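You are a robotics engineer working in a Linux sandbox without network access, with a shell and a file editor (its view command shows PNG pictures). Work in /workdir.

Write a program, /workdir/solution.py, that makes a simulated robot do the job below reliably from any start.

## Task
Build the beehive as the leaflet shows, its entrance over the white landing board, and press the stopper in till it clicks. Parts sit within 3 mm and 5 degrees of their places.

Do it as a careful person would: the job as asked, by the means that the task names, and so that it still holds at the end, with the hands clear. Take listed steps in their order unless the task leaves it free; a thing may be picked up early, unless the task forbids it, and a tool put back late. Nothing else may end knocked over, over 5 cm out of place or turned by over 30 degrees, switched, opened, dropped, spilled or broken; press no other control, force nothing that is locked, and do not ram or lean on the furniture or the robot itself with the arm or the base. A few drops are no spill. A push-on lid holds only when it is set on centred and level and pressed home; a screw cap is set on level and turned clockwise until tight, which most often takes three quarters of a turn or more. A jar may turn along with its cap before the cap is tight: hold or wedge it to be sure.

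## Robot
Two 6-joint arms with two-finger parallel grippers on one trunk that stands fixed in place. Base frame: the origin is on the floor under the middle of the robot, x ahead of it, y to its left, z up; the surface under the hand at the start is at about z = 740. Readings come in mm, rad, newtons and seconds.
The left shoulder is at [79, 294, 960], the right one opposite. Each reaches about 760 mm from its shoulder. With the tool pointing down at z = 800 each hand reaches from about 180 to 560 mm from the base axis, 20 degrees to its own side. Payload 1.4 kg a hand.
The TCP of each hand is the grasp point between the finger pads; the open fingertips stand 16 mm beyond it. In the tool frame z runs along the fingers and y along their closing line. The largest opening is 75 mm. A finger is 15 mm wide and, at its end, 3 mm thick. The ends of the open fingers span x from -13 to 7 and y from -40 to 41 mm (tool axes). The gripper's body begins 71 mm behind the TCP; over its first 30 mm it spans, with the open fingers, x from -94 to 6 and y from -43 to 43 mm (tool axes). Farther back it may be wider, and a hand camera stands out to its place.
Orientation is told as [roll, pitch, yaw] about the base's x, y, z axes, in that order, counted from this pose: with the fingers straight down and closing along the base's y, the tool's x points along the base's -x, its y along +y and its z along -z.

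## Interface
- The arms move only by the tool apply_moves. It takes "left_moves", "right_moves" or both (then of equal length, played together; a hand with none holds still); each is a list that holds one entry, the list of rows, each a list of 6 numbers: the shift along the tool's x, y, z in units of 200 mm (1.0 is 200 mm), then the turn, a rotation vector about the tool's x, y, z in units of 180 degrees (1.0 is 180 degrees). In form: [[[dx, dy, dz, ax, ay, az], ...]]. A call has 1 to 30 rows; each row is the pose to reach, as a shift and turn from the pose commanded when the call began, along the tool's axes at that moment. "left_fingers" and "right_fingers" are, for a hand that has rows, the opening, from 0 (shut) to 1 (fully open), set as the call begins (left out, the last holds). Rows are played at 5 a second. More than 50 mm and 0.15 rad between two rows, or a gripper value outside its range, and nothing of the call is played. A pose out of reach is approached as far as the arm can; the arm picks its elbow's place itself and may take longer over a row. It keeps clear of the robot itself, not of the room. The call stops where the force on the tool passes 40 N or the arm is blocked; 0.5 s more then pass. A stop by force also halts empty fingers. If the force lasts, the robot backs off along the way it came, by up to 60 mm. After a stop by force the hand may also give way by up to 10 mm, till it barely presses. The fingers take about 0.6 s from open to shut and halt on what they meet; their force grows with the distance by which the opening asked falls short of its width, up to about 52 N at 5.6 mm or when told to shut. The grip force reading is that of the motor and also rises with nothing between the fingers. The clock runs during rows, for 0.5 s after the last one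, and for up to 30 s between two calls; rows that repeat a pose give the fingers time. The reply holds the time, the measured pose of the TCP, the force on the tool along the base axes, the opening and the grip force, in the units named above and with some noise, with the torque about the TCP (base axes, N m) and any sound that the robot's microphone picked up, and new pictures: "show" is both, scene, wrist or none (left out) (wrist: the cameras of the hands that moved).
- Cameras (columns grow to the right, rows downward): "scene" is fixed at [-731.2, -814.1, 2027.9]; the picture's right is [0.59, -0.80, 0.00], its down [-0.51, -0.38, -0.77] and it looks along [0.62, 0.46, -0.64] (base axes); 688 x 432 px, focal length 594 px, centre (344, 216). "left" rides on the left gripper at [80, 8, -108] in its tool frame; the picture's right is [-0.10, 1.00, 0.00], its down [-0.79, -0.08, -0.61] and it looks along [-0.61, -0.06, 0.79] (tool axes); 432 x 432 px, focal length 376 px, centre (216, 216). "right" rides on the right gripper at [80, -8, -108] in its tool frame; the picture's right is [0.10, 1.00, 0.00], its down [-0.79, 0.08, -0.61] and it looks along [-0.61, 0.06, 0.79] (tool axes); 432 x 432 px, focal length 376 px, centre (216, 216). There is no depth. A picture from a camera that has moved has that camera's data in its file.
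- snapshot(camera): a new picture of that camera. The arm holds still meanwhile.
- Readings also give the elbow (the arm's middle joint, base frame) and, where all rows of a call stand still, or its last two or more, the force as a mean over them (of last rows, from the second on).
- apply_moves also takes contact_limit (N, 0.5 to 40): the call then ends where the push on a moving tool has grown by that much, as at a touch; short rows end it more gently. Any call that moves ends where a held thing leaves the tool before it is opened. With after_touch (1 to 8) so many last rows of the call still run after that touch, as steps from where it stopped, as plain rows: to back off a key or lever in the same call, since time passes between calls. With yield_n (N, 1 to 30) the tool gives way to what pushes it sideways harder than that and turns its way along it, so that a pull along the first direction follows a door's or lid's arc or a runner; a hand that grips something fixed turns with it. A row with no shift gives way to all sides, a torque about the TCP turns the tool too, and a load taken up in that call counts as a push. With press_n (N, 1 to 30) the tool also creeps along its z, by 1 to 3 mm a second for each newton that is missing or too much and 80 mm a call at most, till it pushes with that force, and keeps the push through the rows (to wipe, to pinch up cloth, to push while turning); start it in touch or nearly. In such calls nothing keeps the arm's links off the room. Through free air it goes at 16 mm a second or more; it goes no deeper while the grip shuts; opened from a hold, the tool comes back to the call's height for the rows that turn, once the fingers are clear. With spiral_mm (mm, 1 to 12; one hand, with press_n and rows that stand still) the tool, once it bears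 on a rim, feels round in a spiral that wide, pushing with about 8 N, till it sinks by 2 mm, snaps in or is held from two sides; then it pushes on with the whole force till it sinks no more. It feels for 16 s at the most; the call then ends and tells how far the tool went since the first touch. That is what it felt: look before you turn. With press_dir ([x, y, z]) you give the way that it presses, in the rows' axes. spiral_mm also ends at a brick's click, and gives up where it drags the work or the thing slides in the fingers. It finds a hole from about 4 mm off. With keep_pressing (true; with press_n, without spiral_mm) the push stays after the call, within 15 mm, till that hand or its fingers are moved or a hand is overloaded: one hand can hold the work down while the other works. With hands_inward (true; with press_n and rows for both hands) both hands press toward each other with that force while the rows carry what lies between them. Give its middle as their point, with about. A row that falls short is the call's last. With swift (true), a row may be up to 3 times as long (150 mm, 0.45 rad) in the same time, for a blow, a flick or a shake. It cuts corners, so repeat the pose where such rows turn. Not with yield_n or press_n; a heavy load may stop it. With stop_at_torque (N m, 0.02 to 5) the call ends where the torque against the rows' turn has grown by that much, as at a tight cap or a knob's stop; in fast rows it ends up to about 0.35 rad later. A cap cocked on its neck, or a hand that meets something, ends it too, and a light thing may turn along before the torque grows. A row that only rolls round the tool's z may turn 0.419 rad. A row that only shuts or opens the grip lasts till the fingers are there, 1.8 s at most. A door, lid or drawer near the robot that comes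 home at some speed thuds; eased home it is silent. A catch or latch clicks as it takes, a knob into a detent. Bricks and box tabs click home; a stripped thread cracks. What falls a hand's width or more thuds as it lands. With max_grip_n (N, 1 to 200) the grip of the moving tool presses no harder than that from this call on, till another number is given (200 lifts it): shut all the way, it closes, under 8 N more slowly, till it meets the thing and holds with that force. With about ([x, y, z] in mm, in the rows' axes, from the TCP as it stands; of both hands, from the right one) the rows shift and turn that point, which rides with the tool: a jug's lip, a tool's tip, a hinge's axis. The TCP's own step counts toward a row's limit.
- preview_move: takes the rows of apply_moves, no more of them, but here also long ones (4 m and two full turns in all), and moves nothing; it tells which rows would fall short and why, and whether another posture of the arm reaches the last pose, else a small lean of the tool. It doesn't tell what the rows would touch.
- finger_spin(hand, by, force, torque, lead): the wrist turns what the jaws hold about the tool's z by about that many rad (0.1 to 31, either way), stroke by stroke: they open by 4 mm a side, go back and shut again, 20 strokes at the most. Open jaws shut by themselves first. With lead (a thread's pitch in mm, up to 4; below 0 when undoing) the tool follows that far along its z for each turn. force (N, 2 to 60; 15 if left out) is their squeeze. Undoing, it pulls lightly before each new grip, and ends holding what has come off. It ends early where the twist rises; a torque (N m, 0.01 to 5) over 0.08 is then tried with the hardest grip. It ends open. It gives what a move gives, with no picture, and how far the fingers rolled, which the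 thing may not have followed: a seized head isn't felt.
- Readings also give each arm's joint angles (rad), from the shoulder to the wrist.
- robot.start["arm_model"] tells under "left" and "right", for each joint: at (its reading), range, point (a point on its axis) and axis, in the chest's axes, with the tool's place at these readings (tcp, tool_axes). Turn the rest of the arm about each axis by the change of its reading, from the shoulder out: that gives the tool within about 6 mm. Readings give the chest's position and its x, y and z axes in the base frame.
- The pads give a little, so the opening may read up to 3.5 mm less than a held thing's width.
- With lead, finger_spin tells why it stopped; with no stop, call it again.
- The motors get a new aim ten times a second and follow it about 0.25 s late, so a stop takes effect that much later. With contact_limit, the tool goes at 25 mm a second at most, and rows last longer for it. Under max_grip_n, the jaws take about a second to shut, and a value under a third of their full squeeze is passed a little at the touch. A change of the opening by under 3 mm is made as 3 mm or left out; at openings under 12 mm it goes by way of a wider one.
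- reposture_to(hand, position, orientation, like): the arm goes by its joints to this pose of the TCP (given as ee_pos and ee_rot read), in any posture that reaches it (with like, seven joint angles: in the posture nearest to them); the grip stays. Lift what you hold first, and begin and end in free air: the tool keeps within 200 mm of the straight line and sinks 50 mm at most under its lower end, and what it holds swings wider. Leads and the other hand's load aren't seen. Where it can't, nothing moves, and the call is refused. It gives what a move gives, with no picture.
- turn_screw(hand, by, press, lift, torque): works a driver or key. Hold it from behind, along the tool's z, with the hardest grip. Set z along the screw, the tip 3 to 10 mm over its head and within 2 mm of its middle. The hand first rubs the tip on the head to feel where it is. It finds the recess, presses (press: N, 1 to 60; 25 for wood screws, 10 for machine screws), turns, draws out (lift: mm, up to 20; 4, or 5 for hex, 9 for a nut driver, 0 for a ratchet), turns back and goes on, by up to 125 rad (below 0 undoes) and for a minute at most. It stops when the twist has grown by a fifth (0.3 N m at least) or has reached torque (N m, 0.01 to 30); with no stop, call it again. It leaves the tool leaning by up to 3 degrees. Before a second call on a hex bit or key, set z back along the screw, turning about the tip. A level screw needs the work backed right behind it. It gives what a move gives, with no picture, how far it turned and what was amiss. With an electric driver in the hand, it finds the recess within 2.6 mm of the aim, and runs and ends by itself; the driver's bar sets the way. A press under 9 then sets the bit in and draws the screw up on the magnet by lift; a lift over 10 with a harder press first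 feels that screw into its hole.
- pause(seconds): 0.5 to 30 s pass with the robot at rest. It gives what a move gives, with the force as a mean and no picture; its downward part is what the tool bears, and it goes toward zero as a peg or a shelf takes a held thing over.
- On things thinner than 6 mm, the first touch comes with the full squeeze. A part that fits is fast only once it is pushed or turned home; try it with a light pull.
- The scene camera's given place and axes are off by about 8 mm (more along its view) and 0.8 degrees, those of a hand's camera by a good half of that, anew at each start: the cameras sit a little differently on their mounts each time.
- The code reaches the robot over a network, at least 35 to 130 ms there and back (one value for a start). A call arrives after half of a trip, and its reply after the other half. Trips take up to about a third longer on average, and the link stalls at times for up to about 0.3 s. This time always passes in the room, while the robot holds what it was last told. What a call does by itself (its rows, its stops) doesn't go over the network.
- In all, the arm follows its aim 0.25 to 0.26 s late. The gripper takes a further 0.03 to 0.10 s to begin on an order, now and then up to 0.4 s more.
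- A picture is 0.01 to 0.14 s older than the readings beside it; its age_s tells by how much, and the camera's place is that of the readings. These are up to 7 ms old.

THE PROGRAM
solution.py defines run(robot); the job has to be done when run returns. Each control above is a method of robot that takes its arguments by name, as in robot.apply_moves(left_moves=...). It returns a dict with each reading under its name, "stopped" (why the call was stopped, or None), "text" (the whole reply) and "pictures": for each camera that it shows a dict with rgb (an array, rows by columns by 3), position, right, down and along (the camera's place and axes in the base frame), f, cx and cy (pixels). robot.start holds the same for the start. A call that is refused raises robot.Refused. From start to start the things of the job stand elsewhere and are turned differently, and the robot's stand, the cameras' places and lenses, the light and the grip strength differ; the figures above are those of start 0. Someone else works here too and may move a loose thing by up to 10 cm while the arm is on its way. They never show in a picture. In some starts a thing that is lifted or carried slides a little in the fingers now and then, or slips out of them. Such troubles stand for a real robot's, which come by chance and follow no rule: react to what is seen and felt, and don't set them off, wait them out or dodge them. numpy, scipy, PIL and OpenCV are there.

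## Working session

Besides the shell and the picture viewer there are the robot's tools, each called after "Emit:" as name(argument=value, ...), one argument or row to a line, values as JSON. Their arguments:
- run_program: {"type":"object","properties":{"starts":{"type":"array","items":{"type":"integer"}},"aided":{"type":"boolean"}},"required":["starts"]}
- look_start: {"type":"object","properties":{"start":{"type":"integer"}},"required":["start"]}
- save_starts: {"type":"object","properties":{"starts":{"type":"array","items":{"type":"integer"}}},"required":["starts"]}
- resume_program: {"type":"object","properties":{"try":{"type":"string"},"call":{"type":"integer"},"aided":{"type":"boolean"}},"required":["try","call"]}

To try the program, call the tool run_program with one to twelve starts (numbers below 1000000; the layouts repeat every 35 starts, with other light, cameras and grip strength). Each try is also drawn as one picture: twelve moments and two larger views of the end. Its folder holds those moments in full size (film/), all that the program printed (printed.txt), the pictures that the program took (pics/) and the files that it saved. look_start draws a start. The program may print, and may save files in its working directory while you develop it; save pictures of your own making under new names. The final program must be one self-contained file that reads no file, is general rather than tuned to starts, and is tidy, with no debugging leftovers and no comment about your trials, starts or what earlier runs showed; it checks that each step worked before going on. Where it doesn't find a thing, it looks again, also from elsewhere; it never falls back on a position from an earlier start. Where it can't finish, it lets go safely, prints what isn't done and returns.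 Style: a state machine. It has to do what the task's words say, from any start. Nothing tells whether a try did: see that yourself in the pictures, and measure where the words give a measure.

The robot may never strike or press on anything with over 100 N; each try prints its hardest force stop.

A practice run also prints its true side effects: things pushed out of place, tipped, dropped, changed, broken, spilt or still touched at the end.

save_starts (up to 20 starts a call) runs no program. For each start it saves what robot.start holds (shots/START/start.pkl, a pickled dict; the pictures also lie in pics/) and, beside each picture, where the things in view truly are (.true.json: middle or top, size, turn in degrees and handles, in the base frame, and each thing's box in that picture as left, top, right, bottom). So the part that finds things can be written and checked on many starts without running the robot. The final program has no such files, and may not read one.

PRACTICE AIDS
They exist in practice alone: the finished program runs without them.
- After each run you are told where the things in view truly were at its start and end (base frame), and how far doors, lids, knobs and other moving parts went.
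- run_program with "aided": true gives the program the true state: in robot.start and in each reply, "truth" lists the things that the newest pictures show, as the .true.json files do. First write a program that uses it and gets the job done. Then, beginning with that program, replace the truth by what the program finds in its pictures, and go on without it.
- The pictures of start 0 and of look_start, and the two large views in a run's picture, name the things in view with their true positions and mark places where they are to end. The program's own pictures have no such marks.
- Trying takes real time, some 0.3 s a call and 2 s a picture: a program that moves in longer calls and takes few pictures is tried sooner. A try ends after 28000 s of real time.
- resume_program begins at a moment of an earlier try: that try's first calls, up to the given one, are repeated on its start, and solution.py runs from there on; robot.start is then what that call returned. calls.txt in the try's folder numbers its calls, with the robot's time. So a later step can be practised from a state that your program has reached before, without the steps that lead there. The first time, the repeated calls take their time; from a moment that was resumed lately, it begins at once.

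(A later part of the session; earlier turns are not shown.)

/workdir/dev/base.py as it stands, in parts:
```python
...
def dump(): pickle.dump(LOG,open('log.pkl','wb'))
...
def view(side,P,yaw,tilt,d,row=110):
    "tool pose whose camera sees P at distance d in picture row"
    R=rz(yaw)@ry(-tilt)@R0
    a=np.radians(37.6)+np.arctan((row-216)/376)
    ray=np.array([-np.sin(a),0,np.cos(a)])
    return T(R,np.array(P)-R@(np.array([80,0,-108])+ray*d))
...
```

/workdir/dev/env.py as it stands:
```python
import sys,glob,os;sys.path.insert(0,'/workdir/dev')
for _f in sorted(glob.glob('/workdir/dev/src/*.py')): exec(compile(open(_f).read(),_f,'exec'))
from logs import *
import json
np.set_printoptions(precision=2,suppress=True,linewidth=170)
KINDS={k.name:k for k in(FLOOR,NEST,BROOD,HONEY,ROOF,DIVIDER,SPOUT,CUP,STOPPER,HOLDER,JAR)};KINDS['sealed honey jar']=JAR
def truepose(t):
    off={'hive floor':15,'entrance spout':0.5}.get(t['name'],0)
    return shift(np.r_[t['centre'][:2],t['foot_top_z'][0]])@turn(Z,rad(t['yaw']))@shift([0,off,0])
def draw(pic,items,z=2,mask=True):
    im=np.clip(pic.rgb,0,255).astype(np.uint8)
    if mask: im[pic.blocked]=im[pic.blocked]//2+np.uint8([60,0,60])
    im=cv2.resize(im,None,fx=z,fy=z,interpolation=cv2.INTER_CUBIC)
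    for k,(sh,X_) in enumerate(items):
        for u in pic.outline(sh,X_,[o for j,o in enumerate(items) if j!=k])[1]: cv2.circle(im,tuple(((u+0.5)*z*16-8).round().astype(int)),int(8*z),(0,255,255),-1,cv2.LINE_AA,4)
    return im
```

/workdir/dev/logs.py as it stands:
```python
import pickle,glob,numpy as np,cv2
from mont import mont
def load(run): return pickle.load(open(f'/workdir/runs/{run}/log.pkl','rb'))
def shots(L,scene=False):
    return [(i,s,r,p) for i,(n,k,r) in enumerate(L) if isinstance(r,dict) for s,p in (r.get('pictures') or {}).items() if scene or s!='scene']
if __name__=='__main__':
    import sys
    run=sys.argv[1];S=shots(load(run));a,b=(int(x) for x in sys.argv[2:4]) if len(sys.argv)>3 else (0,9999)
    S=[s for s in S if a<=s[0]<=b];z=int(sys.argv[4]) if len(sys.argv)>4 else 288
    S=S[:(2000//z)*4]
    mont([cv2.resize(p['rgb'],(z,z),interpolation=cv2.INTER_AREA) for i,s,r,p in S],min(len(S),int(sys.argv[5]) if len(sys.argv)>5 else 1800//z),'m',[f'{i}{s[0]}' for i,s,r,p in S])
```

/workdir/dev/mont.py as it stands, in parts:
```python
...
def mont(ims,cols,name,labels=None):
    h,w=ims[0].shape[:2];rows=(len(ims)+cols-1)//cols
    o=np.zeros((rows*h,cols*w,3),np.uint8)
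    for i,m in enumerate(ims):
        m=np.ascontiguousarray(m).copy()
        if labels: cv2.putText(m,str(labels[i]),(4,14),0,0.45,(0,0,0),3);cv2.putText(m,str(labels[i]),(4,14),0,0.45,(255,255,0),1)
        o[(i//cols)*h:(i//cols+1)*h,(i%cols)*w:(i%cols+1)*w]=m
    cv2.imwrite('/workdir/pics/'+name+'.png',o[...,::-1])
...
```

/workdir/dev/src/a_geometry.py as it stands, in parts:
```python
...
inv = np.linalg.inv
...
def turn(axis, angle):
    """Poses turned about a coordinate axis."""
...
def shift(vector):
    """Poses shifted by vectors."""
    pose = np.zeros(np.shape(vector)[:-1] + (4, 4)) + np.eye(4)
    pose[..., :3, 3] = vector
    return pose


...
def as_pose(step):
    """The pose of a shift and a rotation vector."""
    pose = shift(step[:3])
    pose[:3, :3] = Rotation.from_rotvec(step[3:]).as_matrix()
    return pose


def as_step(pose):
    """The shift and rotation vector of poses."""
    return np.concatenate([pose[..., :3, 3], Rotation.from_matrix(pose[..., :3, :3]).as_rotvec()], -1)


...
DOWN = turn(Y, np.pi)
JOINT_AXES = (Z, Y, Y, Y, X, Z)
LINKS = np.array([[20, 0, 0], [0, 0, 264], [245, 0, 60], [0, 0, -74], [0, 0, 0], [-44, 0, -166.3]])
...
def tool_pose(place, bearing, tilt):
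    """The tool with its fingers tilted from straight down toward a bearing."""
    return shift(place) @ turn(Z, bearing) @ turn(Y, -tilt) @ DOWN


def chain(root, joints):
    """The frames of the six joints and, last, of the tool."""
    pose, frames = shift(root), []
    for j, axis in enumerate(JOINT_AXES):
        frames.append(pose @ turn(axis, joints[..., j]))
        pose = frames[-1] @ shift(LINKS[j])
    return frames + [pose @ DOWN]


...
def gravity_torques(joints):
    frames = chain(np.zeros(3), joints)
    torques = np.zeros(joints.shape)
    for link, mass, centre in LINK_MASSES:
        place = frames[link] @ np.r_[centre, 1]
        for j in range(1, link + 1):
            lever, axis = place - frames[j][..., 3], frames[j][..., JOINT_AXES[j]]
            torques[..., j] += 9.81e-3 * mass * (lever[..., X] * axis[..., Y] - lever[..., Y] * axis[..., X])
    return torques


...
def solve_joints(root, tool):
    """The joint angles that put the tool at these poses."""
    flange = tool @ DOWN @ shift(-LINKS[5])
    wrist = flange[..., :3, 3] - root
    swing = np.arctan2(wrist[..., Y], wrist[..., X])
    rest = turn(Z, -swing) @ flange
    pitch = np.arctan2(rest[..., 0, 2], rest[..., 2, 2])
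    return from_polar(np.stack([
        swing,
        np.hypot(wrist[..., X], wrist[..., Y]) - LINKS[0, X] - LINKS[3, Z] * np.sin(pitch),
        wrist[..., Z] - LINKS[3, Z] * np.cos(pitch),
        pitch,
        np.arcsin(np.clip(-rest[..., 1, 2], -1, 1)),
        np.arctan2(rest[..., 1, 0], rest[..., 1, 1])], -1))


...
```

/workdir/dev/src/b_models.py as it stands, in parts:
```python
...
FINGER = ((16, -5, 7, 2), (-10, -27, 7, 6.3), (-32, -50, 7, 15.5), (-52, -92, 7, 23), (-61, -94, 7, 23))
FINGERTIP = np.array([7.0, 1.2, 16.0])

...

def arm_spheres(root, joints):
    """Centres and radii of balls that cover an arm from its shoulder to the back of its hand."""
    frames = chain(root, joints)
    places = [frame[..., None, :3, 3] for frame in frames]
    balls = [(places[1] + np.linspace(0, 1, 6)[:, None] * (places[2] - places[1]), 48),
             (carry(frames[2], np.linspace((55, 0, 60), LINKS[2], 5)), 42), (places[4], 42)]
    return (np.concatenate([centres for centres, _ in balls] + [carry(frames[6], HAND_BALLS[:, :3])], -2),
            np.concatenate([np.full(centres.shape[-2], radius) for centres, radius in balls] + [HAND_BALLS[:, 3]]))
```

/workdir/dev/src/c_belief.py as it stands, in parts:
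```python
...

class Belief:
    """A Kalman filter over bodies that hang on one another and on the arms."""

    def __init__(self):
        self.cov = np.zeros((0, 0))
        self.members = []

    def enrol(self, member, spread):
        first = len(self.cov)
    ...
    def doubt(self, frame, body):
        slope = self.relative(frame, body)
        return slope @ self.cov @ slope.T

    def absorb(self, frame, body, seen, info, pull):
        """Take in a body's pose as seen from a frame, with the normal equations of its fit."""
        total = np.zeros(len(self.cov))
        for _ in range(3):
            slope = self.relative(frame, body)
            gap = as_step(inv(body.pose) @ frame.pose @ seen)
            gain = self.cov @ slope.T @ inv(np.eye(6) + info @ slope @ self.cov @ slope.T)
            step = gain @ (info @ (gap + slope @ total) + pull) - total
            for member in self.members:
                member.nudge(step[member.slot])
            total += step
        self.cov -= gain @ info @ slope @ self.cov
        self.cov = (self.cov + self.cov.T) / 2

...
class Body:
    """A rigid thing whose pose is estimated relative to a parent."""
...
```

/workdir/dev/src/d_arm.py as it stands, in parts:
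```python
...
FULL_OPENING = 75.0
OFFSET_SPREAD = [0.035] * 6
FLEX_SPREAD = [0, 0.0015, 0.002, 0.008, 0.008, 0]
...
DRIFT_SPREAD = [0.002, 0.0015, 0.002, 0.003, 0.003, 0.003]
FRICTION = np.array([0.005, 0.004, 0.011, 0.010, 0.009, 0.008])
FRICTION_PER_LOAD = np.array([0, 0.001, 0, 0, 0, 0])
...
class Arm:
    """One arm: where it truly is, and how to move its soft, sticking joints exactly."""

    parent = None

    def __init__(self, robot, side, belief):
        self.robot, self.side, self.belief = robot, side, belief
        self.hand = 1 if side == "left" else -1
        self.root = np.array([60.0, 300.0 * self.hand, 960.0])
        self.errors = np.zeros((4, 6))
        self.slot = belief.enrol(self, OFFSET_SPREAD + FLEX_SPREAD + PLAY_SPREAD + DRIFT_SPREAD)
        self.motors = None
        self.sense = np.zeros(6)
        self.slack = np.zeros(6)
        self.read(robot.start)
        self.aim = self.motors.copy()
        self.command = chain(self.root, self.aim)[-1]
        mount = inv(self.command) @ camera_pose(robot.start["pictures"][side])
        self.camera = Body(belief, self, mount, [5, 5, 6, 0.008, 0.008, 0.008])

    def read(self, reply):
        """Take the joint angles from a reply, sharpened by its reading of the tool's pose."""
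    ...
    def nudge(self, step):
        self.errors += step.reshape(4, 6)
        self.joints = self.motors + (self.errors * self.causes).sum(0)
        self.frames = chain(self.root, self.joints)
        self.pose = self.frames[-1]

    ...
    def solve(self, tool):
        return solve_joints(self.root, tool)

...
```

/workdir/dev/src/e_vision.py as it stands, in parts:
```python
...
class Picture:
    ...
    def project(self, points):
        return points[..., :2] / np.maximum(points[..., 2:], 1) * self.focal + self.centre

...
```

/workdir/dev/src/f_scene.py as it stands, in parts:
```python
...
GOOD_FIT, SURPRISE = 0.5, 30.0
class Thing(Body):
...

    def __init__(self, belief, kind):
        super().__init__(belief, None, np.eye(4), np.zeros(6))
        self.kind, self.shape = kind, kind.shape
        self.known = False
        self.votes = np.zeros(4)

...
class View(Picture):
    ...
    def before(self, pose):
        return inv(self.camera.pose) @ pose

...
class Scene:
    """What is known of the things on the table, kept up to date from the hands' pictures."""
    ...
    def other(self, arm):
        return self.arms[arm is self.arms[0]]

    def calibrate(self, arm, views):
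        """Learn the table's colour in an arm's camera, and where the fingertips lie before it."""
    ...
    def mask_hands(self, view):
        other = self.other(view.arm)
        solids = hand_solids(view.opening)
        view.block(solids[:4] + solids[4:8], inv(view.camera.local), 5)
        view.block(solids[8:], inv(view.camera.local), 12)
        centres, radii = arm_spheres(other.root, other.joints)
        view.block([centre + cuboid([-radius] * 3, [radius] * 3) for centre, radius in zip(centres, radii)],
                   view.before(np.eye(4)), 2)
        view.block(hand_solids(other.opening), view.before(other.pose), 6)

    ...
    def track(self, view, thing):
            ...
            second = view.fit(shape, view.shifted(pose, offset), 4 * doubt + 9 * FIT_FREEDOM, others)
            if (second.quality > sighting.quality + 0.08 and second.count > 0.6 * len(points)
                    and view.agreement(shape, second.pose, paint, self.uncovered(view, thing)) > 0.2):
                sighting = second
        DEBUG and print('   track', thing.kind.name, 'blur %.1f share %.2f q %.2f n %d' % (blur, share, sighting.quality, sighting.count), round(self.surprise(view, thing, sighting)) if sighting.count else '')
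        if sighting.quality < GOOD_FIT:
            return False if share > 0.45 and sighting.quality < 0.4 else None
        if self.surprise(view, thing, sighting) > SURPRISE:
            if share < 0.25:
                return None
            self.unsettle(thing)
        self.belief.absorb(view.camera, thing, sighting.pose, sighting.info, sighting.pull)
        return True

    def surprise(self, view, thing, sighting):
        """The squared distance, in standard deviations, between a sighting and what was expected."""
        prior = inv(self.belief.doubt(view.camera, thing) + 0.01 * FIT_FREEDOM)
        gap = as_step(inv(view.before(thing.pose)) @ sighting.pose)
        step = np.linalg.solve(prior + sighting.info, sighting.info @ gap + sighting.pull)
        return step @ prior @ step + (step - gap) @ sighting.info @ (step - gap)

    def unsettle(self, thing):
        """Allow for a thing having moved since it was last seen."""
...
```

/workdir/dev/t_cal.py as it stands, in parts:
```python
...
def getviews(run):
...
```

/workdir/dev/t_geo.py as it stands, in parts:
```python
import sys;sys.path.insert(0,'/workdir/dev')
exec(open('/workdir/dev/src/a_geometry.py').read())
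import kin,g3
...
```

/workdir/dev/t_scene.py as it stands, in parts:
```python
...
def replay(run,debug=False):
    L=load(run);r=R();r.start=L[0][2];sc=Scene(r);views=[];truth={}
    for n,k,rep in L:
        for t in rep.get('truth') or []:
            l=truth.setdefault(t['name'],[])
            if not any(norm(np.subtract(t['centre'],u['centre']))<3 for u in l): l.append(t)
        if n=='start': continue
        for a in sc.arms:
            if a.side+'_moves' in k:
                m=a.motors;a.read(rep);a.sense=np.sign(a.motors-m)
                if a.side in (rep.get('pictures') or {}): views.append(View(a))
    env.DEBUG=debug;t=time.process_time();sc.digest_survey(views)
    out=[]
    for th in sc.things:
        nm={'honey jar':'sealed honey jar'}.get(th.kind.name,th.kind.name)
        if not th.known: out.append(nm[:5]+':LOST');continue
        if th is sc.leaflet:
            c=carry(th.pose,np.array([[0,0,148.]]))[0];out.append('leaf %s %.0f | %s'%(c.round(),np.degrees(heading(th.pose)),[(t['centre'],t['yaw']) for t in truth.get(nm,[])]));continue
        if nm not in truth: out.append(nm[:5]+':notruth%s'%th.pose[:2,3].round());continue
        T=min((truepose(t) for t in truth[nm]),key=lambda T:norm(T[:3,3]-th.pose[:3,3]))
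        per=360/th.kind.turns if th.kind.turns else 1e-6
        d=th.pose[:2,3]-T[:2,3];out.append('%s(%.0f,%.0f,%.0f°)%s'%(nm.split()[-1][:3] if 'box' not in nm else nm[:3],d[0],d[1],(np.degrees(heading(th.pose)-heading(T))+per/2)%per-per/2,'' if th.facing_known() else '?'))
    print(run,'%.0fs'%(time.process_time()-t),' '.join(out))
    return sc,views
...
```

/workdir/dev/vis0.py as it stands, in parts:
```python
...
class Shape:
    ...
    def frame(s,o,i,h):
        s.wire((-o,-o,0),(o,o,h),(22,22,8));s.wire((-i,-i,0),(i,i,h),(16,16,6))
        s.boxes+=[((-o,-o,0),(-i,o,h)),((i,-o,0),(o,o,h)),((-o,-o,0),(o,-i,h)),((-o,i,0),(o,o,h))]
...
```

```bash
cd /workdir/dev; cat > t_cam2.py <<'EOF'
from env import *
import pickle,env
from scipy.optimize import least_squares
data=[]
for f in sorted(glob.glob('/tmp/cam_*.pkl')):
    O=pickle.load(open(f,'rb'))
    for s in('left','right'):
        o=[x for x in O if x['side']==s and x['n']>=2 and x['score']>90]
        if len(o)>=4: data.append((f[9:-4]+s[0],o))
def model(p,o,ex):
    q=o['motors']+p[:6]+p[6:12]*gravity_torques(o['motors'])
    T=chain(o['root'],q)[-1]
    if 'base' in ex: T=shift(o['root'])@as_pose(p[18:24])@shift(-o['root'])@T
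    if 'tool' in ex: T=T@shift(p[18:21])
    return T@o['M']@as_pose(p[12:18])
def fit(os_,ex,sd):
    def res(p):
        r=[p/sd]
        for o in os_:
            e=as_step(inv(o['C'])@model(p,o,ex));S=o['cov']+np.diag([.7]*3+[.002]*3)**2
            r.append(np.linalg.solve(np.linalg.cholesky(S),e))
        return np.concatenate(r)
    r=least_squares(res,np.zeros(len(sd)),x_scale=sd);return r.x,2*r.cost,(r.fun[len(sd):]**2).sum()
base=[.07]*6+[1e-5,.0015,.002,.008,.008,1e-5]
for name,o in data:
    p,c,d=fit(o,[],np.array(base+[5,5,6,.008,.008,.008]))
    p2,c2,d2=fit(o,[],np.array(base+[30,30,30,.03,.03,.03]))
    p3,c3,d3=fit(o,['base'],np.array(base+[5,5,6,.008,.008,.008]+[20,20,20,.03,.03,.03]))
    f=lambda x:str(np.round(x).astype(int).tolist()).replace(',','')
    print(name,len(o),'%d'%c,f(p[:6]*1000),'| wide %d'%c2,f(p2[:6]*1000),f(p2[12:]*[1,1,1,1e3,1e3,1e3]),'| base %d'%c3,f(p3[:6]*1000),f(p3[18:]*[1,1,1,1e3,1e3,1e3]))
EOF
OMP_NUM_THREADS=1 python3 t_cam2.py
```

```text
009_start0l 7 50 [1 -18 13 35 4 -8] | wide 45 [1 -18 29 20 4 -7] [0 9 -1 -14 1 2] | base 44 [0 -17 28 17 4 -8] [1 -3 3 3 -5 0]
009_start11l 4 33 [-11 -17 21 49 17 89] | wide 20 [-12 -19 30 43 19 78] [4 11 8 -13 -4 -22] | base 17 [-8 -10 34 31 17 89] [11 3 0 -6 -10 -1]
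009_start11r 5 34 [0 -19 0 33 17 9] | wide 30 [0 -20 39 -5 17 7] [-4 9 -13 -2 5 3] | base 28 [-1 -21 -11 43 17 9] [-2 -2 -2 -9 2 0]
009_start16l 7 79 [8 -8 16 -64 -45 17] | wide 64 [6 -7 45 -94 -46 17] [4 0 -23 14 8 2] | base 32 [5 -21 1 -42 -41 19] [-17 2 4 -1 8 1]
009_start16r 4 23 [15 -13 5 69 -38 -23] | wide 15 [17 -21 25 53 -42 -21] [-4 14 4 0 5 9] | base 16 [13 -26 15 66 -38 -24] [11 -1 -2 -3 3 2]
009_start2l 7 62 [-6 -14 28 -15 18 1] | wide 57 [-6 -16 56 -42 18 1] [-2 12 -8 -4 -5 -4] | base 43 [-7 -18 18 -6 19 3] [-8 -2 2 3 -3 -1]
009_start2r 6 46 [14 7 28 7 -36 -57] | wide 35 [15 8 60 -23 -37 -51] [-5 15 -3 -18 0 12] | base 31 [12 17 16 9 -40 -59] [1 -4 -3 -1 -21 2]
009_start21l 5 71 [-2 -3 0 -32 -3 -40] | wide 64 [-2 -1 -1 -32 -4 -34] [0 -9 -11 -5 -3 6] | base 30 [-2 -13 3 -37 -2 -40] [-15 1 3 1 -7 0]
009_start21r 7 129 [5 4 34 -43 -18 -10] | wide 118 [6 9 60 -70 -18 -9] [1 0 -21 -14 3 5] | base 62 [5 -1 2 -19 -23 -12] [-13 -1 -3 -10 -13 1]
009_start26l 7 60 [-4 -1 14 40 -9 46] | wide 37 [-5 -3 43 14 -9 41] [3 18 1 -31 6 -5] | base 48 [-3 3 20 26 -9 47] [6 -1 -1 2 -15 -1]
009_start26r 7 55 [-10 -1 17 -41 48 -22] | wide 51 [-9 0 31 -56 49 -21] [-4 0 -12 1 -4 2] | base 34 [-7 -3 -33 7 43 -25] [-10 -7 -11 0 0 -1]
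009_start4l 5 37 [4 -16 18 -10 -40 -21] | wide 33 [3 -14 37 -29 -39 -17] [0 2 -10 -15 -4 1] | base 21 [3 -20 0 6 -38 -20] [-7 1 -3 0 -12 1]
009_start4r 4 21 [13 1 21 12 -26 -85] | wide 17 [14 1 23 11 -28 -74] [0 6 5 -8 -5 14] | base 14 [9 3 0 32 -26 -83] [5 -1 -9 -8 -9 2]
009_start7l 5 46 [-3 4 6 -43 -7 11] | wide 35 [-2 10 18 -55 -8 10] [1 -5 -14 -19 9 4] | base 21 [-3 2 0 -41 -6 12] [-8 1 -1 0 -15 0]
009_start7r 4 33 [-2 -12 -8 73 25 -14] | wide 20 [-1 -12 27 40 25 -14] [-6 13 -5 -24 -6 0] | base 17 [-3 -7 -12 74 25 -14] [11 -5 -6 -12 -14 0]
011_start1l 6 69 [-4 3 39 -2 23 -22] | wide 54 [-5 4 64 -26 24 -18] [3 12 -2 -28 -9 -3] | base 43 [-3 7 38 -10 21 -23] [3 -1 0 -5 -22 -1]
011_start1r 5 56 [7 11 7 -29 -8 -3] | wide 43 [6 20 40 -65 -8 -1] [3 1 -20 -24 3 2] | base 25 [6 12 -29 4 -9 -2] [-5 3 -9 -12 -16 1]
011_start12l 6 37 [9 -15 49 -25 -33 -1] | wide 30 [8 -16 70 -46 -32 1] [5 12 0 -12 -1 -1] | base 32 [8 -12 31 -11 -32 0] [4 2 -7 2 -8 1]
011_start12r 4 33 [-2 -4 29 -40 14 -7] | wide 27 [-3 6 71 -84 19 -5] [-4 9 -15 -15 -4 -1] | base 19 [-3 3 0 -16 15 -5] [-3 1 -7 -6 -12 -1]
011_start13l 6 53 [8 -4 10 80 -23 -17] | wide 36 [7 -9 56 38 -24 -14] [-2 19 -6 -24 3 6] | base 41 [5 4 21 63 -24 -16] [11 -2 -1 4 -11 1]
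011_start13r 6 50 [-5 12 13 -43 16 23] | wide 45 [-5 15 33 -64 17 20] [1 0 -14 -10 -1 -6] | base 30 [-4 9 -18 -14 15 22] [-8 -1 -8 -1 -12 -1]
011_start18l 6 64 [-9 4 39 -52 27 -15] | wide 57 [-9 7 60 -74 28 -12] [0 2 -13 -12 -11 -5] | base 42 [-8 -4 36 -49 28 -14] [-9 1 -1 2 -10 -1]
011_start18r 6 45 [0 16 10 -31 10 26] | wide 41 [0 18 31 -53 11 21] [-3 2 -12 -10 -2 -6] | base 23 [0 14 -23 -1 7 24] [-4 -4 -8 -9 -10 0]
011_start19l 4 49 [2 14 -28 -74 -28 -32] | wide 30 [4 18 -19 -87 -30 -30] [-4 -13 -21 9 3 10] | base 15 [0 -2 -48 -45 -26 -32] [-20 -4 -6 2 5 0]
011_start19r 6 55 [10 -2 9 82 -23 -10] | wide 34 [11 -8 60 35 -25 -10] [-4 25 -1 -14 7 8] | base 32 [7 7 12 76 -23 -9] [17 0 -6 6 -9 1]
011_start28l 6 52 [-18 9 7 4 66 61] | wide 36 [-17 8 64 -52 67 52] [5 17 -17 -21 9 -6] | base 37 [-14 8 -1 6 67 60] [0 4 -2 0 -18 -3]
011_start28r 5 48 [5 -5 44 39 12 -60] | wide 33 [7 -6 59 27 11 -54] [-6 15 9 -15 -2 12] | base 20 [2 -6 35 51 12 -58] [18 -4 -10 -12 -5 0]
011_start33l 6 60 [0 0 18 -26 -1 -6] | wide 54 [-1 2 47 -54 -1 -5] [3 4 -15 -12 3 3] | base 46 [0 -4 16 -26 -1 -7] [-6 1 0 0 -12 0]
011_start33r 4 33 [0 1 15 61 11 -38] | wide 16 [-1 0 58 20 14 -33] [-10 16 -4 -16 -19 -6] | base 19 [-1 6 7 68 11 -38] [10 -7 -7 -6 -14 0]
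011_start6l 6 89 [-11 -35 26 90 25 -2] | wide 46 [-11 -44 62 60 26 -2] [-2 31 17 -1 -10 -7] | base 37 [-9 -17 51 63 22 -2] [20 -3 -4 -3 2 -2]
011_start6r 6 144 [-8 3 20 -76 24 -5] | wide 129 [-9 9 36 -94 26 -4] [1 -6 -20 -14 -9 -6] | base 46 [-5 -1 -18 -45 19 -9] [-16 -2 -8 -13 -20 -1]
```

```bash
cd /workdir/dev; cat > t_cam3.py <<'EOF'
exec(open('t_cam2.py').read().split("def model")[0])
from scipy.optimize import minimize
# linearised marginal likelihood; params: off6 flex6 mount6 base6 links(6x3) play6
def model(p,o):
    q=o['motors']+p[:6]+p[6:12]*gravity_torques(o['motors'])+p[42:48]*o['sense']
    pose=shift(o['root'])@as_pose(p[18:24])
    for j,ax in enumerate(JOINT_AXES): pose=pose@turn(ax,q[j])@shift(LINKS[j]+p[24+3*j:27+3*j])
    return pose@DOWN@o['M']@as_pose(p[12:18])
N=48;sd0=np.r_[[.01,.015,.015,.06,.04,.04],[1e-6,.0015,.002,.008,.008,1e-6],[5,5,6,.008,.008,.008],[15,15,15,.01,.01,.01],[1]*18,[.001]*6]
lin=[]
for name,os_ in data:
    p=np.zeros(N)
    for it in range(3):
        J=[];r=[];Sd=[]
        for o in os_:
            f=lambda p:as_step(inv(o['C'])@model(p,o));e=f(p);j=np.array([(f(p+np.eye(N)[k]*1e-5)-e)/1e-5 for k in range(N)]).T
            J.append(j);r.append(j@p-e)
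        J=np.vstack(J);y=np.concatenate(r);Rm=block_diag(*[o['cov'] for o in os_])
        Dj=block_diag(*[J[6*i:6*i+6,:6] for i in range(len(os_))])
        S=J*sd0**2@J.T+Rm+Dj@Dj.T*.002**2;p=sd0**2*(J.T@np.linalg.solve(S,y))
    o=dict(os_[0]);o['M']=np.eye(4);o['sense']=np.zeros(6);Jn={}
    for key,pl in dict(hi=(330,0,965),lo=(380,0,800)).items():
        o['motors']=solve_joints(o['root'],tool_pose([pl[0],o['root'][1],pl[2]],0,0));g=lambda p:model(p,o)[:3,3];Jn[key]=np.array([(g(np.eye(N)[k]*1e-5)-g(np.zeros(N)))/1e-5 for k in range(N)]).T
    lin.append((name,J,y,Rm,Dj,Jn,p))
pickle.dump(lin,open('/tmp/lin.pkl','wb'))
EOF
cat > t_cam4.py <<'EOF'
from env import *
import pickle
from scipy.optimize import minimize
lin=pickle.load(open('/tmp/lin.pkl','rb'));N=48
names='o1 o23 o4 o5 o6 f23 f45 mt mr bxy bz br lk play dr123 dr456'.split()
x0=np.log([.01,.012,.06,.035,.04,.001,.005,4,.008,5,4,.005,1,.001,.002,.002])
shared=[1,2,3,7,8,9,10,12,13,14,15,16,17,20,22,43,44,45]
def nll(x,comp,ret=False):
    v=dict(zip(names,np.exp(x)))
    sd=np.r_[v['o1'],v['o23'],v['o23'],v['o4'],v['o5'],v['o6'],0,v['f23'],v['f23'],v['f45'],v['f45'],0,[v['mt']]*3,[v['mr']]*3,v['bxy'],v['bxy'],v['bz'],v['br'],v['br'],0,[v['lk']]*18,[v['play']]*6]
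    dr=np.r_[[v['dr123']]*3,[v['dr456']]*3];tot=0;H=np.zeros((len(shared),)*2);b=np.zeros(len(shared))
    for name,J,y,Rm,Dj,Jn,p in lin:
        G=np.eye(N)
        if comp:
            tgt,key,mask=comp;sl={'base':slice(18,21),'tool':slice(39,42)}.get(tgt)
            if sl: G[sl,:6]=-np.array(mask)[:,None]*np.linalg.solve(Jn[key][:,sl],Jn[key][:,:6])
            else: G[:3,3:6]=-np.linalg.solve(Jn[key][:,:3],Jn[key][:,3:6])
        A=J@G*sd;S=A@A.T+Rm+Dj*np.tile(dr,len(y)//6)**2@Dj.T;Lc=np.linalg.cholesky(S);z=np.linalg.solve(Lc,y);Js=np.linalg.solve(Lc,J[:,shared])
        tot+=z@z/2+np.log(np.diag(Lc)).sum();H+=Js.T@Js;b+=Js.T@z
    H+=np.diag(1/np.array([1e-4,1e-4,1e-4,.003,.004,.015,.015,3,3,3,.003,.003,.003,3,.01,.002,.002,.002])**2);m=np.linalg.solve(H,b);tot-=b@m/2-np.linalg.slogdet(H)[1]/2
    return (tot,m) if ret else tot
for comp in [None,('base','hi',(1,1,1)),('base','lo',(1,1,1)),('base','lo',(1,0,1)),('tool','lo',(1,1,1)),('joint','lo',0)]:
    r=minimize(nll,x0,args=(comp,),method='L-BFGS-B',bounds=[(a-4,a+2.5) for a in x0],options=dict(maxiter=25))
    print(comp,round(r.fun),' '.join('%s=%.3g'%(n,v) for n,v in zip(names,np.exp(r.x))));print('    ',' '.join('%d:%.2g'%(k,v) for k,v in zip(shared[3:],nll(r.x,comp,True)[1][3:])))
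EOF
export OMP_NUM_THREADS=1; python3 t_cam3.py; python3 t_cam4.py
```

```text
None -1596 o1=0.00666 o23=0.00537 o4=0.0479 o5=0.0254 o6=0.0327 f23=1.83e-05 f45=0.000345 mt=4.07 mr=0.00701 bxy=7.59 bz=2.71 br=0.00517 lk=0.402 play=0.000861 dr123=0.00058 dr456=0.00107
     7:0.00064 8:0.003 9:0.018 10:0.083 12:1 13:2 14:2.7 15:-0.00023 16:0.0005 17:0.0017 20:3.4 22:-0.01 43:-0.0012 44:-0.00084 45:-0.00053
('base', 'hi', (1, 1, 1)) -1659 o1=0.00703 o23=0.00492 o4=0.0482 o5=0.025 o6=0.0331 f23=1.83e-05 f45=0.000233 mt=3.53 mr=0.00655 bxy=0.855 bz=2.1 br=0.00538 lk=0.454 play=0.000824 dr123=0.000521 dr456=0.00112
     7:0.00056 8:0.0038 9:0.018 10:0.083 12:-0.33 13:2.1 14:1.9 15:-2.5e-05 16:0.00078 17:0.00091 20:3.5 22:-0.01 43:-0.0011 44:-0.00077 45:-0.00043
('base', 'lo', (1, 1, 1)) -1656 o1=0.00686 o23=0.00395 o4=0.0489 o5=0.0251 o6=0.0331 f23=1.83e-05 f45=0.000262 mt=3.47 mr=0.00643 bxy=1.08 bz=2.17 br=0.00537 lk=0.51 play=0.00083 dr123=0.000562 dr456=0.00112
     7:0.00054 8:0.0037 9:0.018 10:0.083 12:-0.3 13:2 14:2 15:-0.00023 16:0.00074 17:0.00094 20:3.5 22:-0.01 43:-0.001 44:-0.00075 45:-0.00044
('base', 'lo', (1, 0, 1)) -1662 o1=0.00646 o23=0.0037 o4=0.049 o5=0.0255 o6=0.0326 f23=1.83e-05 f45=0.000285 mt=3.79 mr=0.00662 bxy=0.121 bz=1.93 br=0.00552 lk=0.553 play=0.000834 dr123=0.000561 dr456=0.00109
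     7:0.00052 8:0.0038 9:0.018 10:0.083 12:-0.45 13:2 14:2 15:-0.00047 16:0.00031 17:0.0018 20:3.7 22:-0.0099 43:-0.0011 44:-0.00084 45:-0.00045
('tool', 'lo', (1, 1, 1)) -1585 o1=0.00662 o23=0.00341 o4=0.049 o5=0.0258 o6=0.0327 f23=0.000546 f45=0.00019 mt=4.02 mr=0.00806 bxy=3.8 bz=2 br=0.00608 lk=0.719 play=0.000912 dr123=0.000727 dr456=0.00115
     7:0.00059 8:0.002 9:0.02 10:0.086 12:0.098 13:-0.18 14:2.7 15:0.00018 16:0.00054 17:0.0019 20:4.2 22:-0.01 43:-0.0014 44:-0.00092 45:-0.00059
('joint', 'lo', 0) -1528 o1=0.00754 o23=0.0362 o4=0.0389 o5=0.0258 o6=0.0322 f23=0.000314 f45=0.000233 mt=3.81 mr=0.00714 bxy=7.79 bz=2.28 br=0.00568 lk=0.459 play=0.000844 dr123=0.000491 dr456=0.00113
     7:0.00088 8:0.0021 9:0.017 10:0.082 12:1.2 13:2.6 14:2.1 15:-0.00025 16:0.00069 17:0.0014 20:3.7 22:-0.0099 43:-0.0013 44:-0.00092 45:-0.00052
```

```bash
cd /workdir/dev; python3 - <<'EOF'
s=open('t_cam4.py').read()
s=s.replace("[1e-4,1e-4,1e-4,.003,.004,.015,.015,3,3,3,.003,.003,.003,3,.01,.002,.002,.002]","PRI")
s=s[:s.index("for comp in")]+'''
x=np.log([.007,.004,.049,.025,.033,.0003,.002,3.8,.0066,1,2,.0055,.5,.0008,.0006,.0011])
for PRI in ([1e-4,1e-4,1e-4,.003,.004,.015,.015,3,3,3,.003,.003,.003,3,.01,.002,.002,.002],[.01,.01,.01,.003,.004,.015,.015,3,3,3,.003,.003,.003,3,1e-4,.002,.002,.002],[.01,.01,.01,.003,.004,.015,.015,3,3,3,.003,.003,.003,3,.01,.002,.002,.002],[1e-4,1e-4,1e-4,.003,.004,.015,.015,3,3,3,.003,.003,.003,3,1e-4,.002,.002,.002],[1e-4,1e-4,1e-4,.003,.004,.015,.015,.1,.1,.1,1e-4,1e-4,1e-4,3,.01,.002,.002,.002]):
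    t,m=nll(x,('base','lo',(1,.3,1)),True);print(round(t),' '.join('%d:%.2g'%(k,v) for k,v in zip(shared,m)))
'''
open('t_cam5.py','w').write(s)
EOF
python3 t_cam5.py
cat > t_tip2.py <<'EOF'
exec(open('t_cal.py').read().split("rng=np")[0])
D=[]
for s in (1,6,12,13,18,19,28,33):
    sc,views,truth=getviews('011_start%d'%s)
    for a in sc.arms:
        M=a.camera.local.copy();sc.belief.cov[a.camera.slot,a.camera.slot]=np.diag([30,30,30,1e-4,1e-4,1e-4])**2
        sc.calibrate(a,[v for v in views if v.arm is a]);D.append(as_step(inv(M)@a.camera.local)[:3])
D=np.array(D);print(D.mean(0),D.std(0))
EOF
python3 t_tip2.py
```

```text
-1660 1:-9.8e-06 2:2.4e-06 3:1.1e-06 7:0.00052 8:0.0039 9:0.018 10:0.083 12:-0.38 13:2.1 14:2 15:-0.00049 16:0.00043 17:0.0015 20:3.6 22:-0.0099 43:-0.0011 44:-0.00081 45:-0.00044
-1658 1:-0.0052 2:0.024 3:0.01 7:0.00079 8:-0.0003 9:0.019 10:0.075 12:-0.34 13:4.1 14:2.5 15:-0.0065 16:0.00042 17:0.0015 20:3 22:-3.3e-05 43:-0.0012 44:-0.00096 45:-0.00052
-1675 1:-0.0042 2:0.016 3:0.0021 7:0.00083 8:0.0012 9:0.018 10:0.08 12:-0.35 13:3.1 14:1.8 15:-0.0014 16:0.0004 17:0.0015 20:2.9 22:-0.0087 43:-0.0012 44:-0.00087 45:-0.00051
-1636 1:-1.1e-05 2:4.6e-06 3:5e-06 7:0.00031 8:0.0053 9:0.019 10:0.077 12:-0.38 13:3.4 14:1.8 15:-0.0058 16:0.00044 17:0.0015 20:4.7 22:-4.3e-05 43:-0.0011 44:-0.0009 45:-0.00032
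-1638 1:-6.1e-06 2:2.5e-06 3:-1.4e-06 7:0.00049 8:0.003 9:0.018 10:0.084 12:-0.0077 13:0.027 14:0.028 15:1.1e-06 16:4.9e-06 17:6.4e-06 20:2.6 22:-0.01 43:-0.001 44:-0.00071 45:-0.0005
[-0.03 -2.59  3.88] [3.83 3.18 4.98]
```

```bash
cd /workdir; python3 - <<'EOF'
p='/workdir/dev/src/a_geometry.py';s=open(p).read()
s=s.replace("    pose, frames = shift(root), []\n","    pose, frames = root, []\n")
s=s.replace("frames = chain(np.zeros(3), joints)","frames = chain(np.eye(4), joints)")
s=s.replace('''    flange = tool @ DOWN @ shift(-LINKS[5])
    wrist = flange[..., :3, 3] - root
''','''    flange = inv(root) @ tool @ DOWN @ shift(-LINKS[5])
    wrist = flange[..., :3, 3]
''')
open(p,'w').write(s)
p='/workdir/dev/src/b_models.py';s=open(p).read()
s=s.replace("FINGERTIP = np.array([7.0, 1.2, 16.0])","FINGERTIP = np.array([5.0, 2.2, 14.4])")
open(p,'w').write(s)
p='/workdir/dev/src/d_arm.py';s=open(p).read()
a=s.index("OFFSET_SPREAD =");b=s.index("FRICTION =")
s=s[:a]+'''STAND_SAG, STAND_SPREAD = -0.008, [20, 4, 6, 0.006, 0.006, 0]
OFFSET_SPREAD = [0.008, 0.006, 0.008, 0.05, 0.028, 0.035]
FLEX, FLEX_SPREAD = [0, 0.0005, 0.0035, 0.018, 0.04, 0], [0, 0.0008, 0.0015, 0.005, 0.03, 0]
PLAY_SPREAD = [0.0015, 0.0012, 0.001, 0.001, 0.001, 0.002]
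DRIFT_SPREAD = [0.0012, 0.001, 0.0015, 0.0025, 0.0025, 0.0025]
STIFFNESS = np.array([80, 80, 80, 10, 10, 10]) * 1e3
'''+s[b:]
s=s.replace('''    parent = None

    def __init__''','''    def __init__''')
s=s.replace('''        self.root = np.array([60.0, 300.0 * self.hand, 960.0])
        self.errors = np.zeros((4, 6))
''','''        self.root = shift([60, 300 * self.hand, 960])
        self.parent = Body(belief, None, self.root @ turn(Y, STAND_SAG), STAND_SPREAD)
        self.errors = np.outer([0, 1, 0, 0], FLEX)
''')
s=s.replace('''[5, 5, 6, 0.008, 0.008, 0.008])
''','''[4, 4, 4.5, 0.007, 0.007, 0.007])
        belief.absorb(WORLD, self, self.command, np.diag([1 / 9, 1 / 36, 1 / 9, 0, 0, 0]), np.zeros(6))
''')
s=s.replace("self.frames = chain(self.root, self.joints)","self.frames = chain(self.parent.pose, self.joints)")
s=s.replace("return solve_joints(self.root, tool)","return solve_joints(self.parent.pose, tool)")
open(p,'w').write(s)
p='/workdir/dev/src/c_belief.py';s=open(p).read()
s=s.replace('''            gap = as_step(inv(body.pose) @ frame.pose @ seen)''','''            gap = as_step(inv(body.pose) @ (seen if frame is WORLD else frame.pose @ seen))''')
s=s.replace('''class Belief:''','''WORLD = None


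class Belief:''')
open(p,'w').write(s)
p='/workdir/dev/src/f_scene.py';s=open(p).read()
s=s.replace("arm_spheres(other.root, other.joints)","arm_spheres(other.frames)")
s=s.replace('''            if share < 0.25:
                return None
            self.unsettle(thing)
''','''            if share < 0.25 or sighting.quality < GOOD_FIT + 0.15:
                return None
            self.unsettle(thing)
            if self.surprise(view, thing, sighting) > 2 * SURPRISE:
                return None
''')
open(p,'w').write(s)
p='/workdir/dev/src/b_models.py';s=open(p).read()
s=s.replace("def arm_spheres(root, joints):","def arm_spheres(frames):").replace("    frames = chain(root, joints)\n    places","    places")
open(p,'w').write(s)
EOF
cd dev; export OMP_NUM_THREADS=1; sed -i 's/for n,k,rep in L:/for n,k,rep in L:/' t_scene.py; python3 t_scene.py 011_start{1,6,12,13} > /tmp/a & python3 t_scene.py 011_start{18,19,28,33} > /tmp/b; wait; cat /tmp/a /tmp/b | sed 's/,-\?0°//g; s/leaf.*\] jar/jar/'
```

```text
011_start1 9s flo(1,3) yello:LOST gre(0,4) blu(-1,5) roo(2,1,1°) jar(21,-5) seale:LOST hol(3,-1) div(0,-0,1°) spo(2,3) cup(7,-0) cup(11,-1) sto(2,-1)
011_start6 20s flo(0,1,1°) yello:LOST gre(-0,2) blu(-3,2) roo(1,-1) leafl:LOST seale:notruth[ 835. -476.] seale:LOST hol(4,-4,1°) div(-0,-2) spo(2,-4,1°) cup(2,-3) cup(5,-3) sto(4,-6)
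011_start12 11s flo(1,-1) yello:LOST gre(0,0) blu(1,1) roo(1,-4) jar(24,-8) jar(39,80) hol(3,-6) div(1,-1) spo(1,-2,-2°) cup(6,-5) cup(2,-4) sto(0,-3)
011_start13 12s flo(0,2) yello:LOST gre(-0,4,1°) blu(0,5,-1°) roo(1,1) leaf [712.  -2. 872.] -86 | [([733.0, 0.0, 873.0], -86.0)] seale:notruth[ 773. -524.] seale:LOST hol(2,-1) div(-0,-1) spo(3,-1,1°) cup(3,-0) cup(5,-2) sto(3,1)
011_start18 7s flo(-0,3)? yel(-2,5)? gre(-1,5) blu(-1,6) roo(3,1) jar(18,-2) seale:LOST hol(3,-2,1°) brood:LOST spo(1,1) cup(3,-3) cup(2,-1) sto(3,1)
011_start19 16s hive :LOST yel(4,2,-1°)? gre(6,2) blue :LOST roo(4,-1) leaf [647.  84. 872.] -95 | [([670.0, 81.0, 873.0], -95.0)] seale:LOST seale:LOST hol(3,-2,-1°) div(2,-1) spo(4,1,-1°) cup(6,-3) cup(2,1) sto(4,-4)
011_start28 10s flo(-1,3) yello:LOST gre(-4,6) blu(-6,5) roo(2,3,1°) jar(31,93) jar(25,2) hol(5,1) div(1,2,1°) spo(2,0,-1°) cup(10,2) cup(7,0) sto(1,5)
011_start33 7s flo(1,2) yel(1,3,1°)? gre(1,3) blu(1,4) roo(2,1) jar(16,-0) seale:LOST hol(4,-1) div(1,-0,1°) spo(6,-3) cup(5,-0) cup(2,-1) sto(3,-1)
```

```bash
cd /workdir/dev; cat > t_y.py <<'EOF'
from t_scene import *
import env
ims=[];_su=Scene.surprise;want=sys.argv[1];seen=set()
def su(self,view,thing,s):
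    x=_su(self,view,thing,s)
    if want in thing.kind.name and s.quality>.5 and s.count>120 and (id(view),round(s.quality,2)) not in seen and len(ims)<10:
        seen.add((id(view),round(s.quality,2)))
        print(len(ims),thing.known,view.arm.side,view.arm.pose[:3,3].round(),round(x),'q %.2f'%s.quality,(as_step(inv(view.before(thing.pose))@s.pose)*[1,1,1,57,57,57]).round(1),(np.sqrt(np.diag(self.belief.doubt(view.camera,thing)))*[1,1,1,57,57,57]).round(1))
        im=draw(view,[(thing.shape,s.pose)],z=2);c=np.int32(np.clip(view.project(s.pose[:3,3]),130,302)*2);ims.append(cv2.resize(im[c[1]-260:c[1]+260,c[0]-260:c[0]+260],(400,400)))
    return x
Scene.surprise=su
env.print=lambda *a:None
import builtins
for s in sys.argv[2:]:
    sc,views=replay('011_start'+s,True)
mont(ims[:10],5,'m')
EOF
sed -i 's/env.DEBUG=debug/env.DEBUG=debug/' t_scene.py; sed -i 's/^env.print=.*/env.print=lambda *a:None\nprint=__builtins__.print/' t_y.py; OMP_NUM_THREADS=1 python3 t_y.py yellow 1 12 28| grep -v ^011 | cut -c1-210
```

```text
0 False left [232. 342. 988.] 66 q 0.63 [ 0.5  0.1  3.   2.2 -0.8  0. ] [15.3 15.4  0.8  0.1  0.1  8.6]
1 False left [232. 342. 988.] 62 q 0.62 [-0.5 -0.2  2.5 -2.2  0.8  0. ] [15.3 15.4  0.8  0.1  0.1  8.6]
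2 False left [234. 344. 989.] 68 q 0.64 [ 0.5 -0.1  3.4  2.  -0.7  0. ] [15.2 15.3  0.6  0.1  0.1  8.6]
3 False left [234. 344. 989.] 56 q 0.51 [-0.1  0.4  2.4  0.6  1.9 -0. ] [15.3 15.2  0.6  0.1  0.1  8.6]
4 False left [237. 110. 984.] 57 q 0.55 [-13.9  -6.   25.3  11.4   1.4  -0.1] [18.3 21.2  6.4  2.2  2.   8.8]
5 False left [237. 110. 984.] 61 q 0.51 [-18.8 -10.1  34.   11.3   1.2  -0.1] [18.4 21.2  6.5  2.2  2.   8.8]
6 False left [239. 337. 987.] 56 q 0.70 [-0.6 -0.3  3.1  1.5 -0.4  0. ] [15.4 15.3  0.6  0.1  0.1  8.6]
7 False left [239. 337. 987.] 54 q 0.76 [ 0.6  0.3  3.  -1.4  0.4  0. ] [15.4 15.3  0.6  0.1  0.1  8.6]
8 False left [239. 337. 987.] 55 q 0.59 [ 0.4 -0.7  3.3  0.3  1.3 -0. ] [15.3 15.4  0.6  0.1  0.1  8.6]
9 False left [239. 337. 987.] 52 q 0.56 [-0.3  0.7  3.1 -0.3 -1.4 -0. ] [15.3 15.4  0.6  0.1  0.1  8.6]
```

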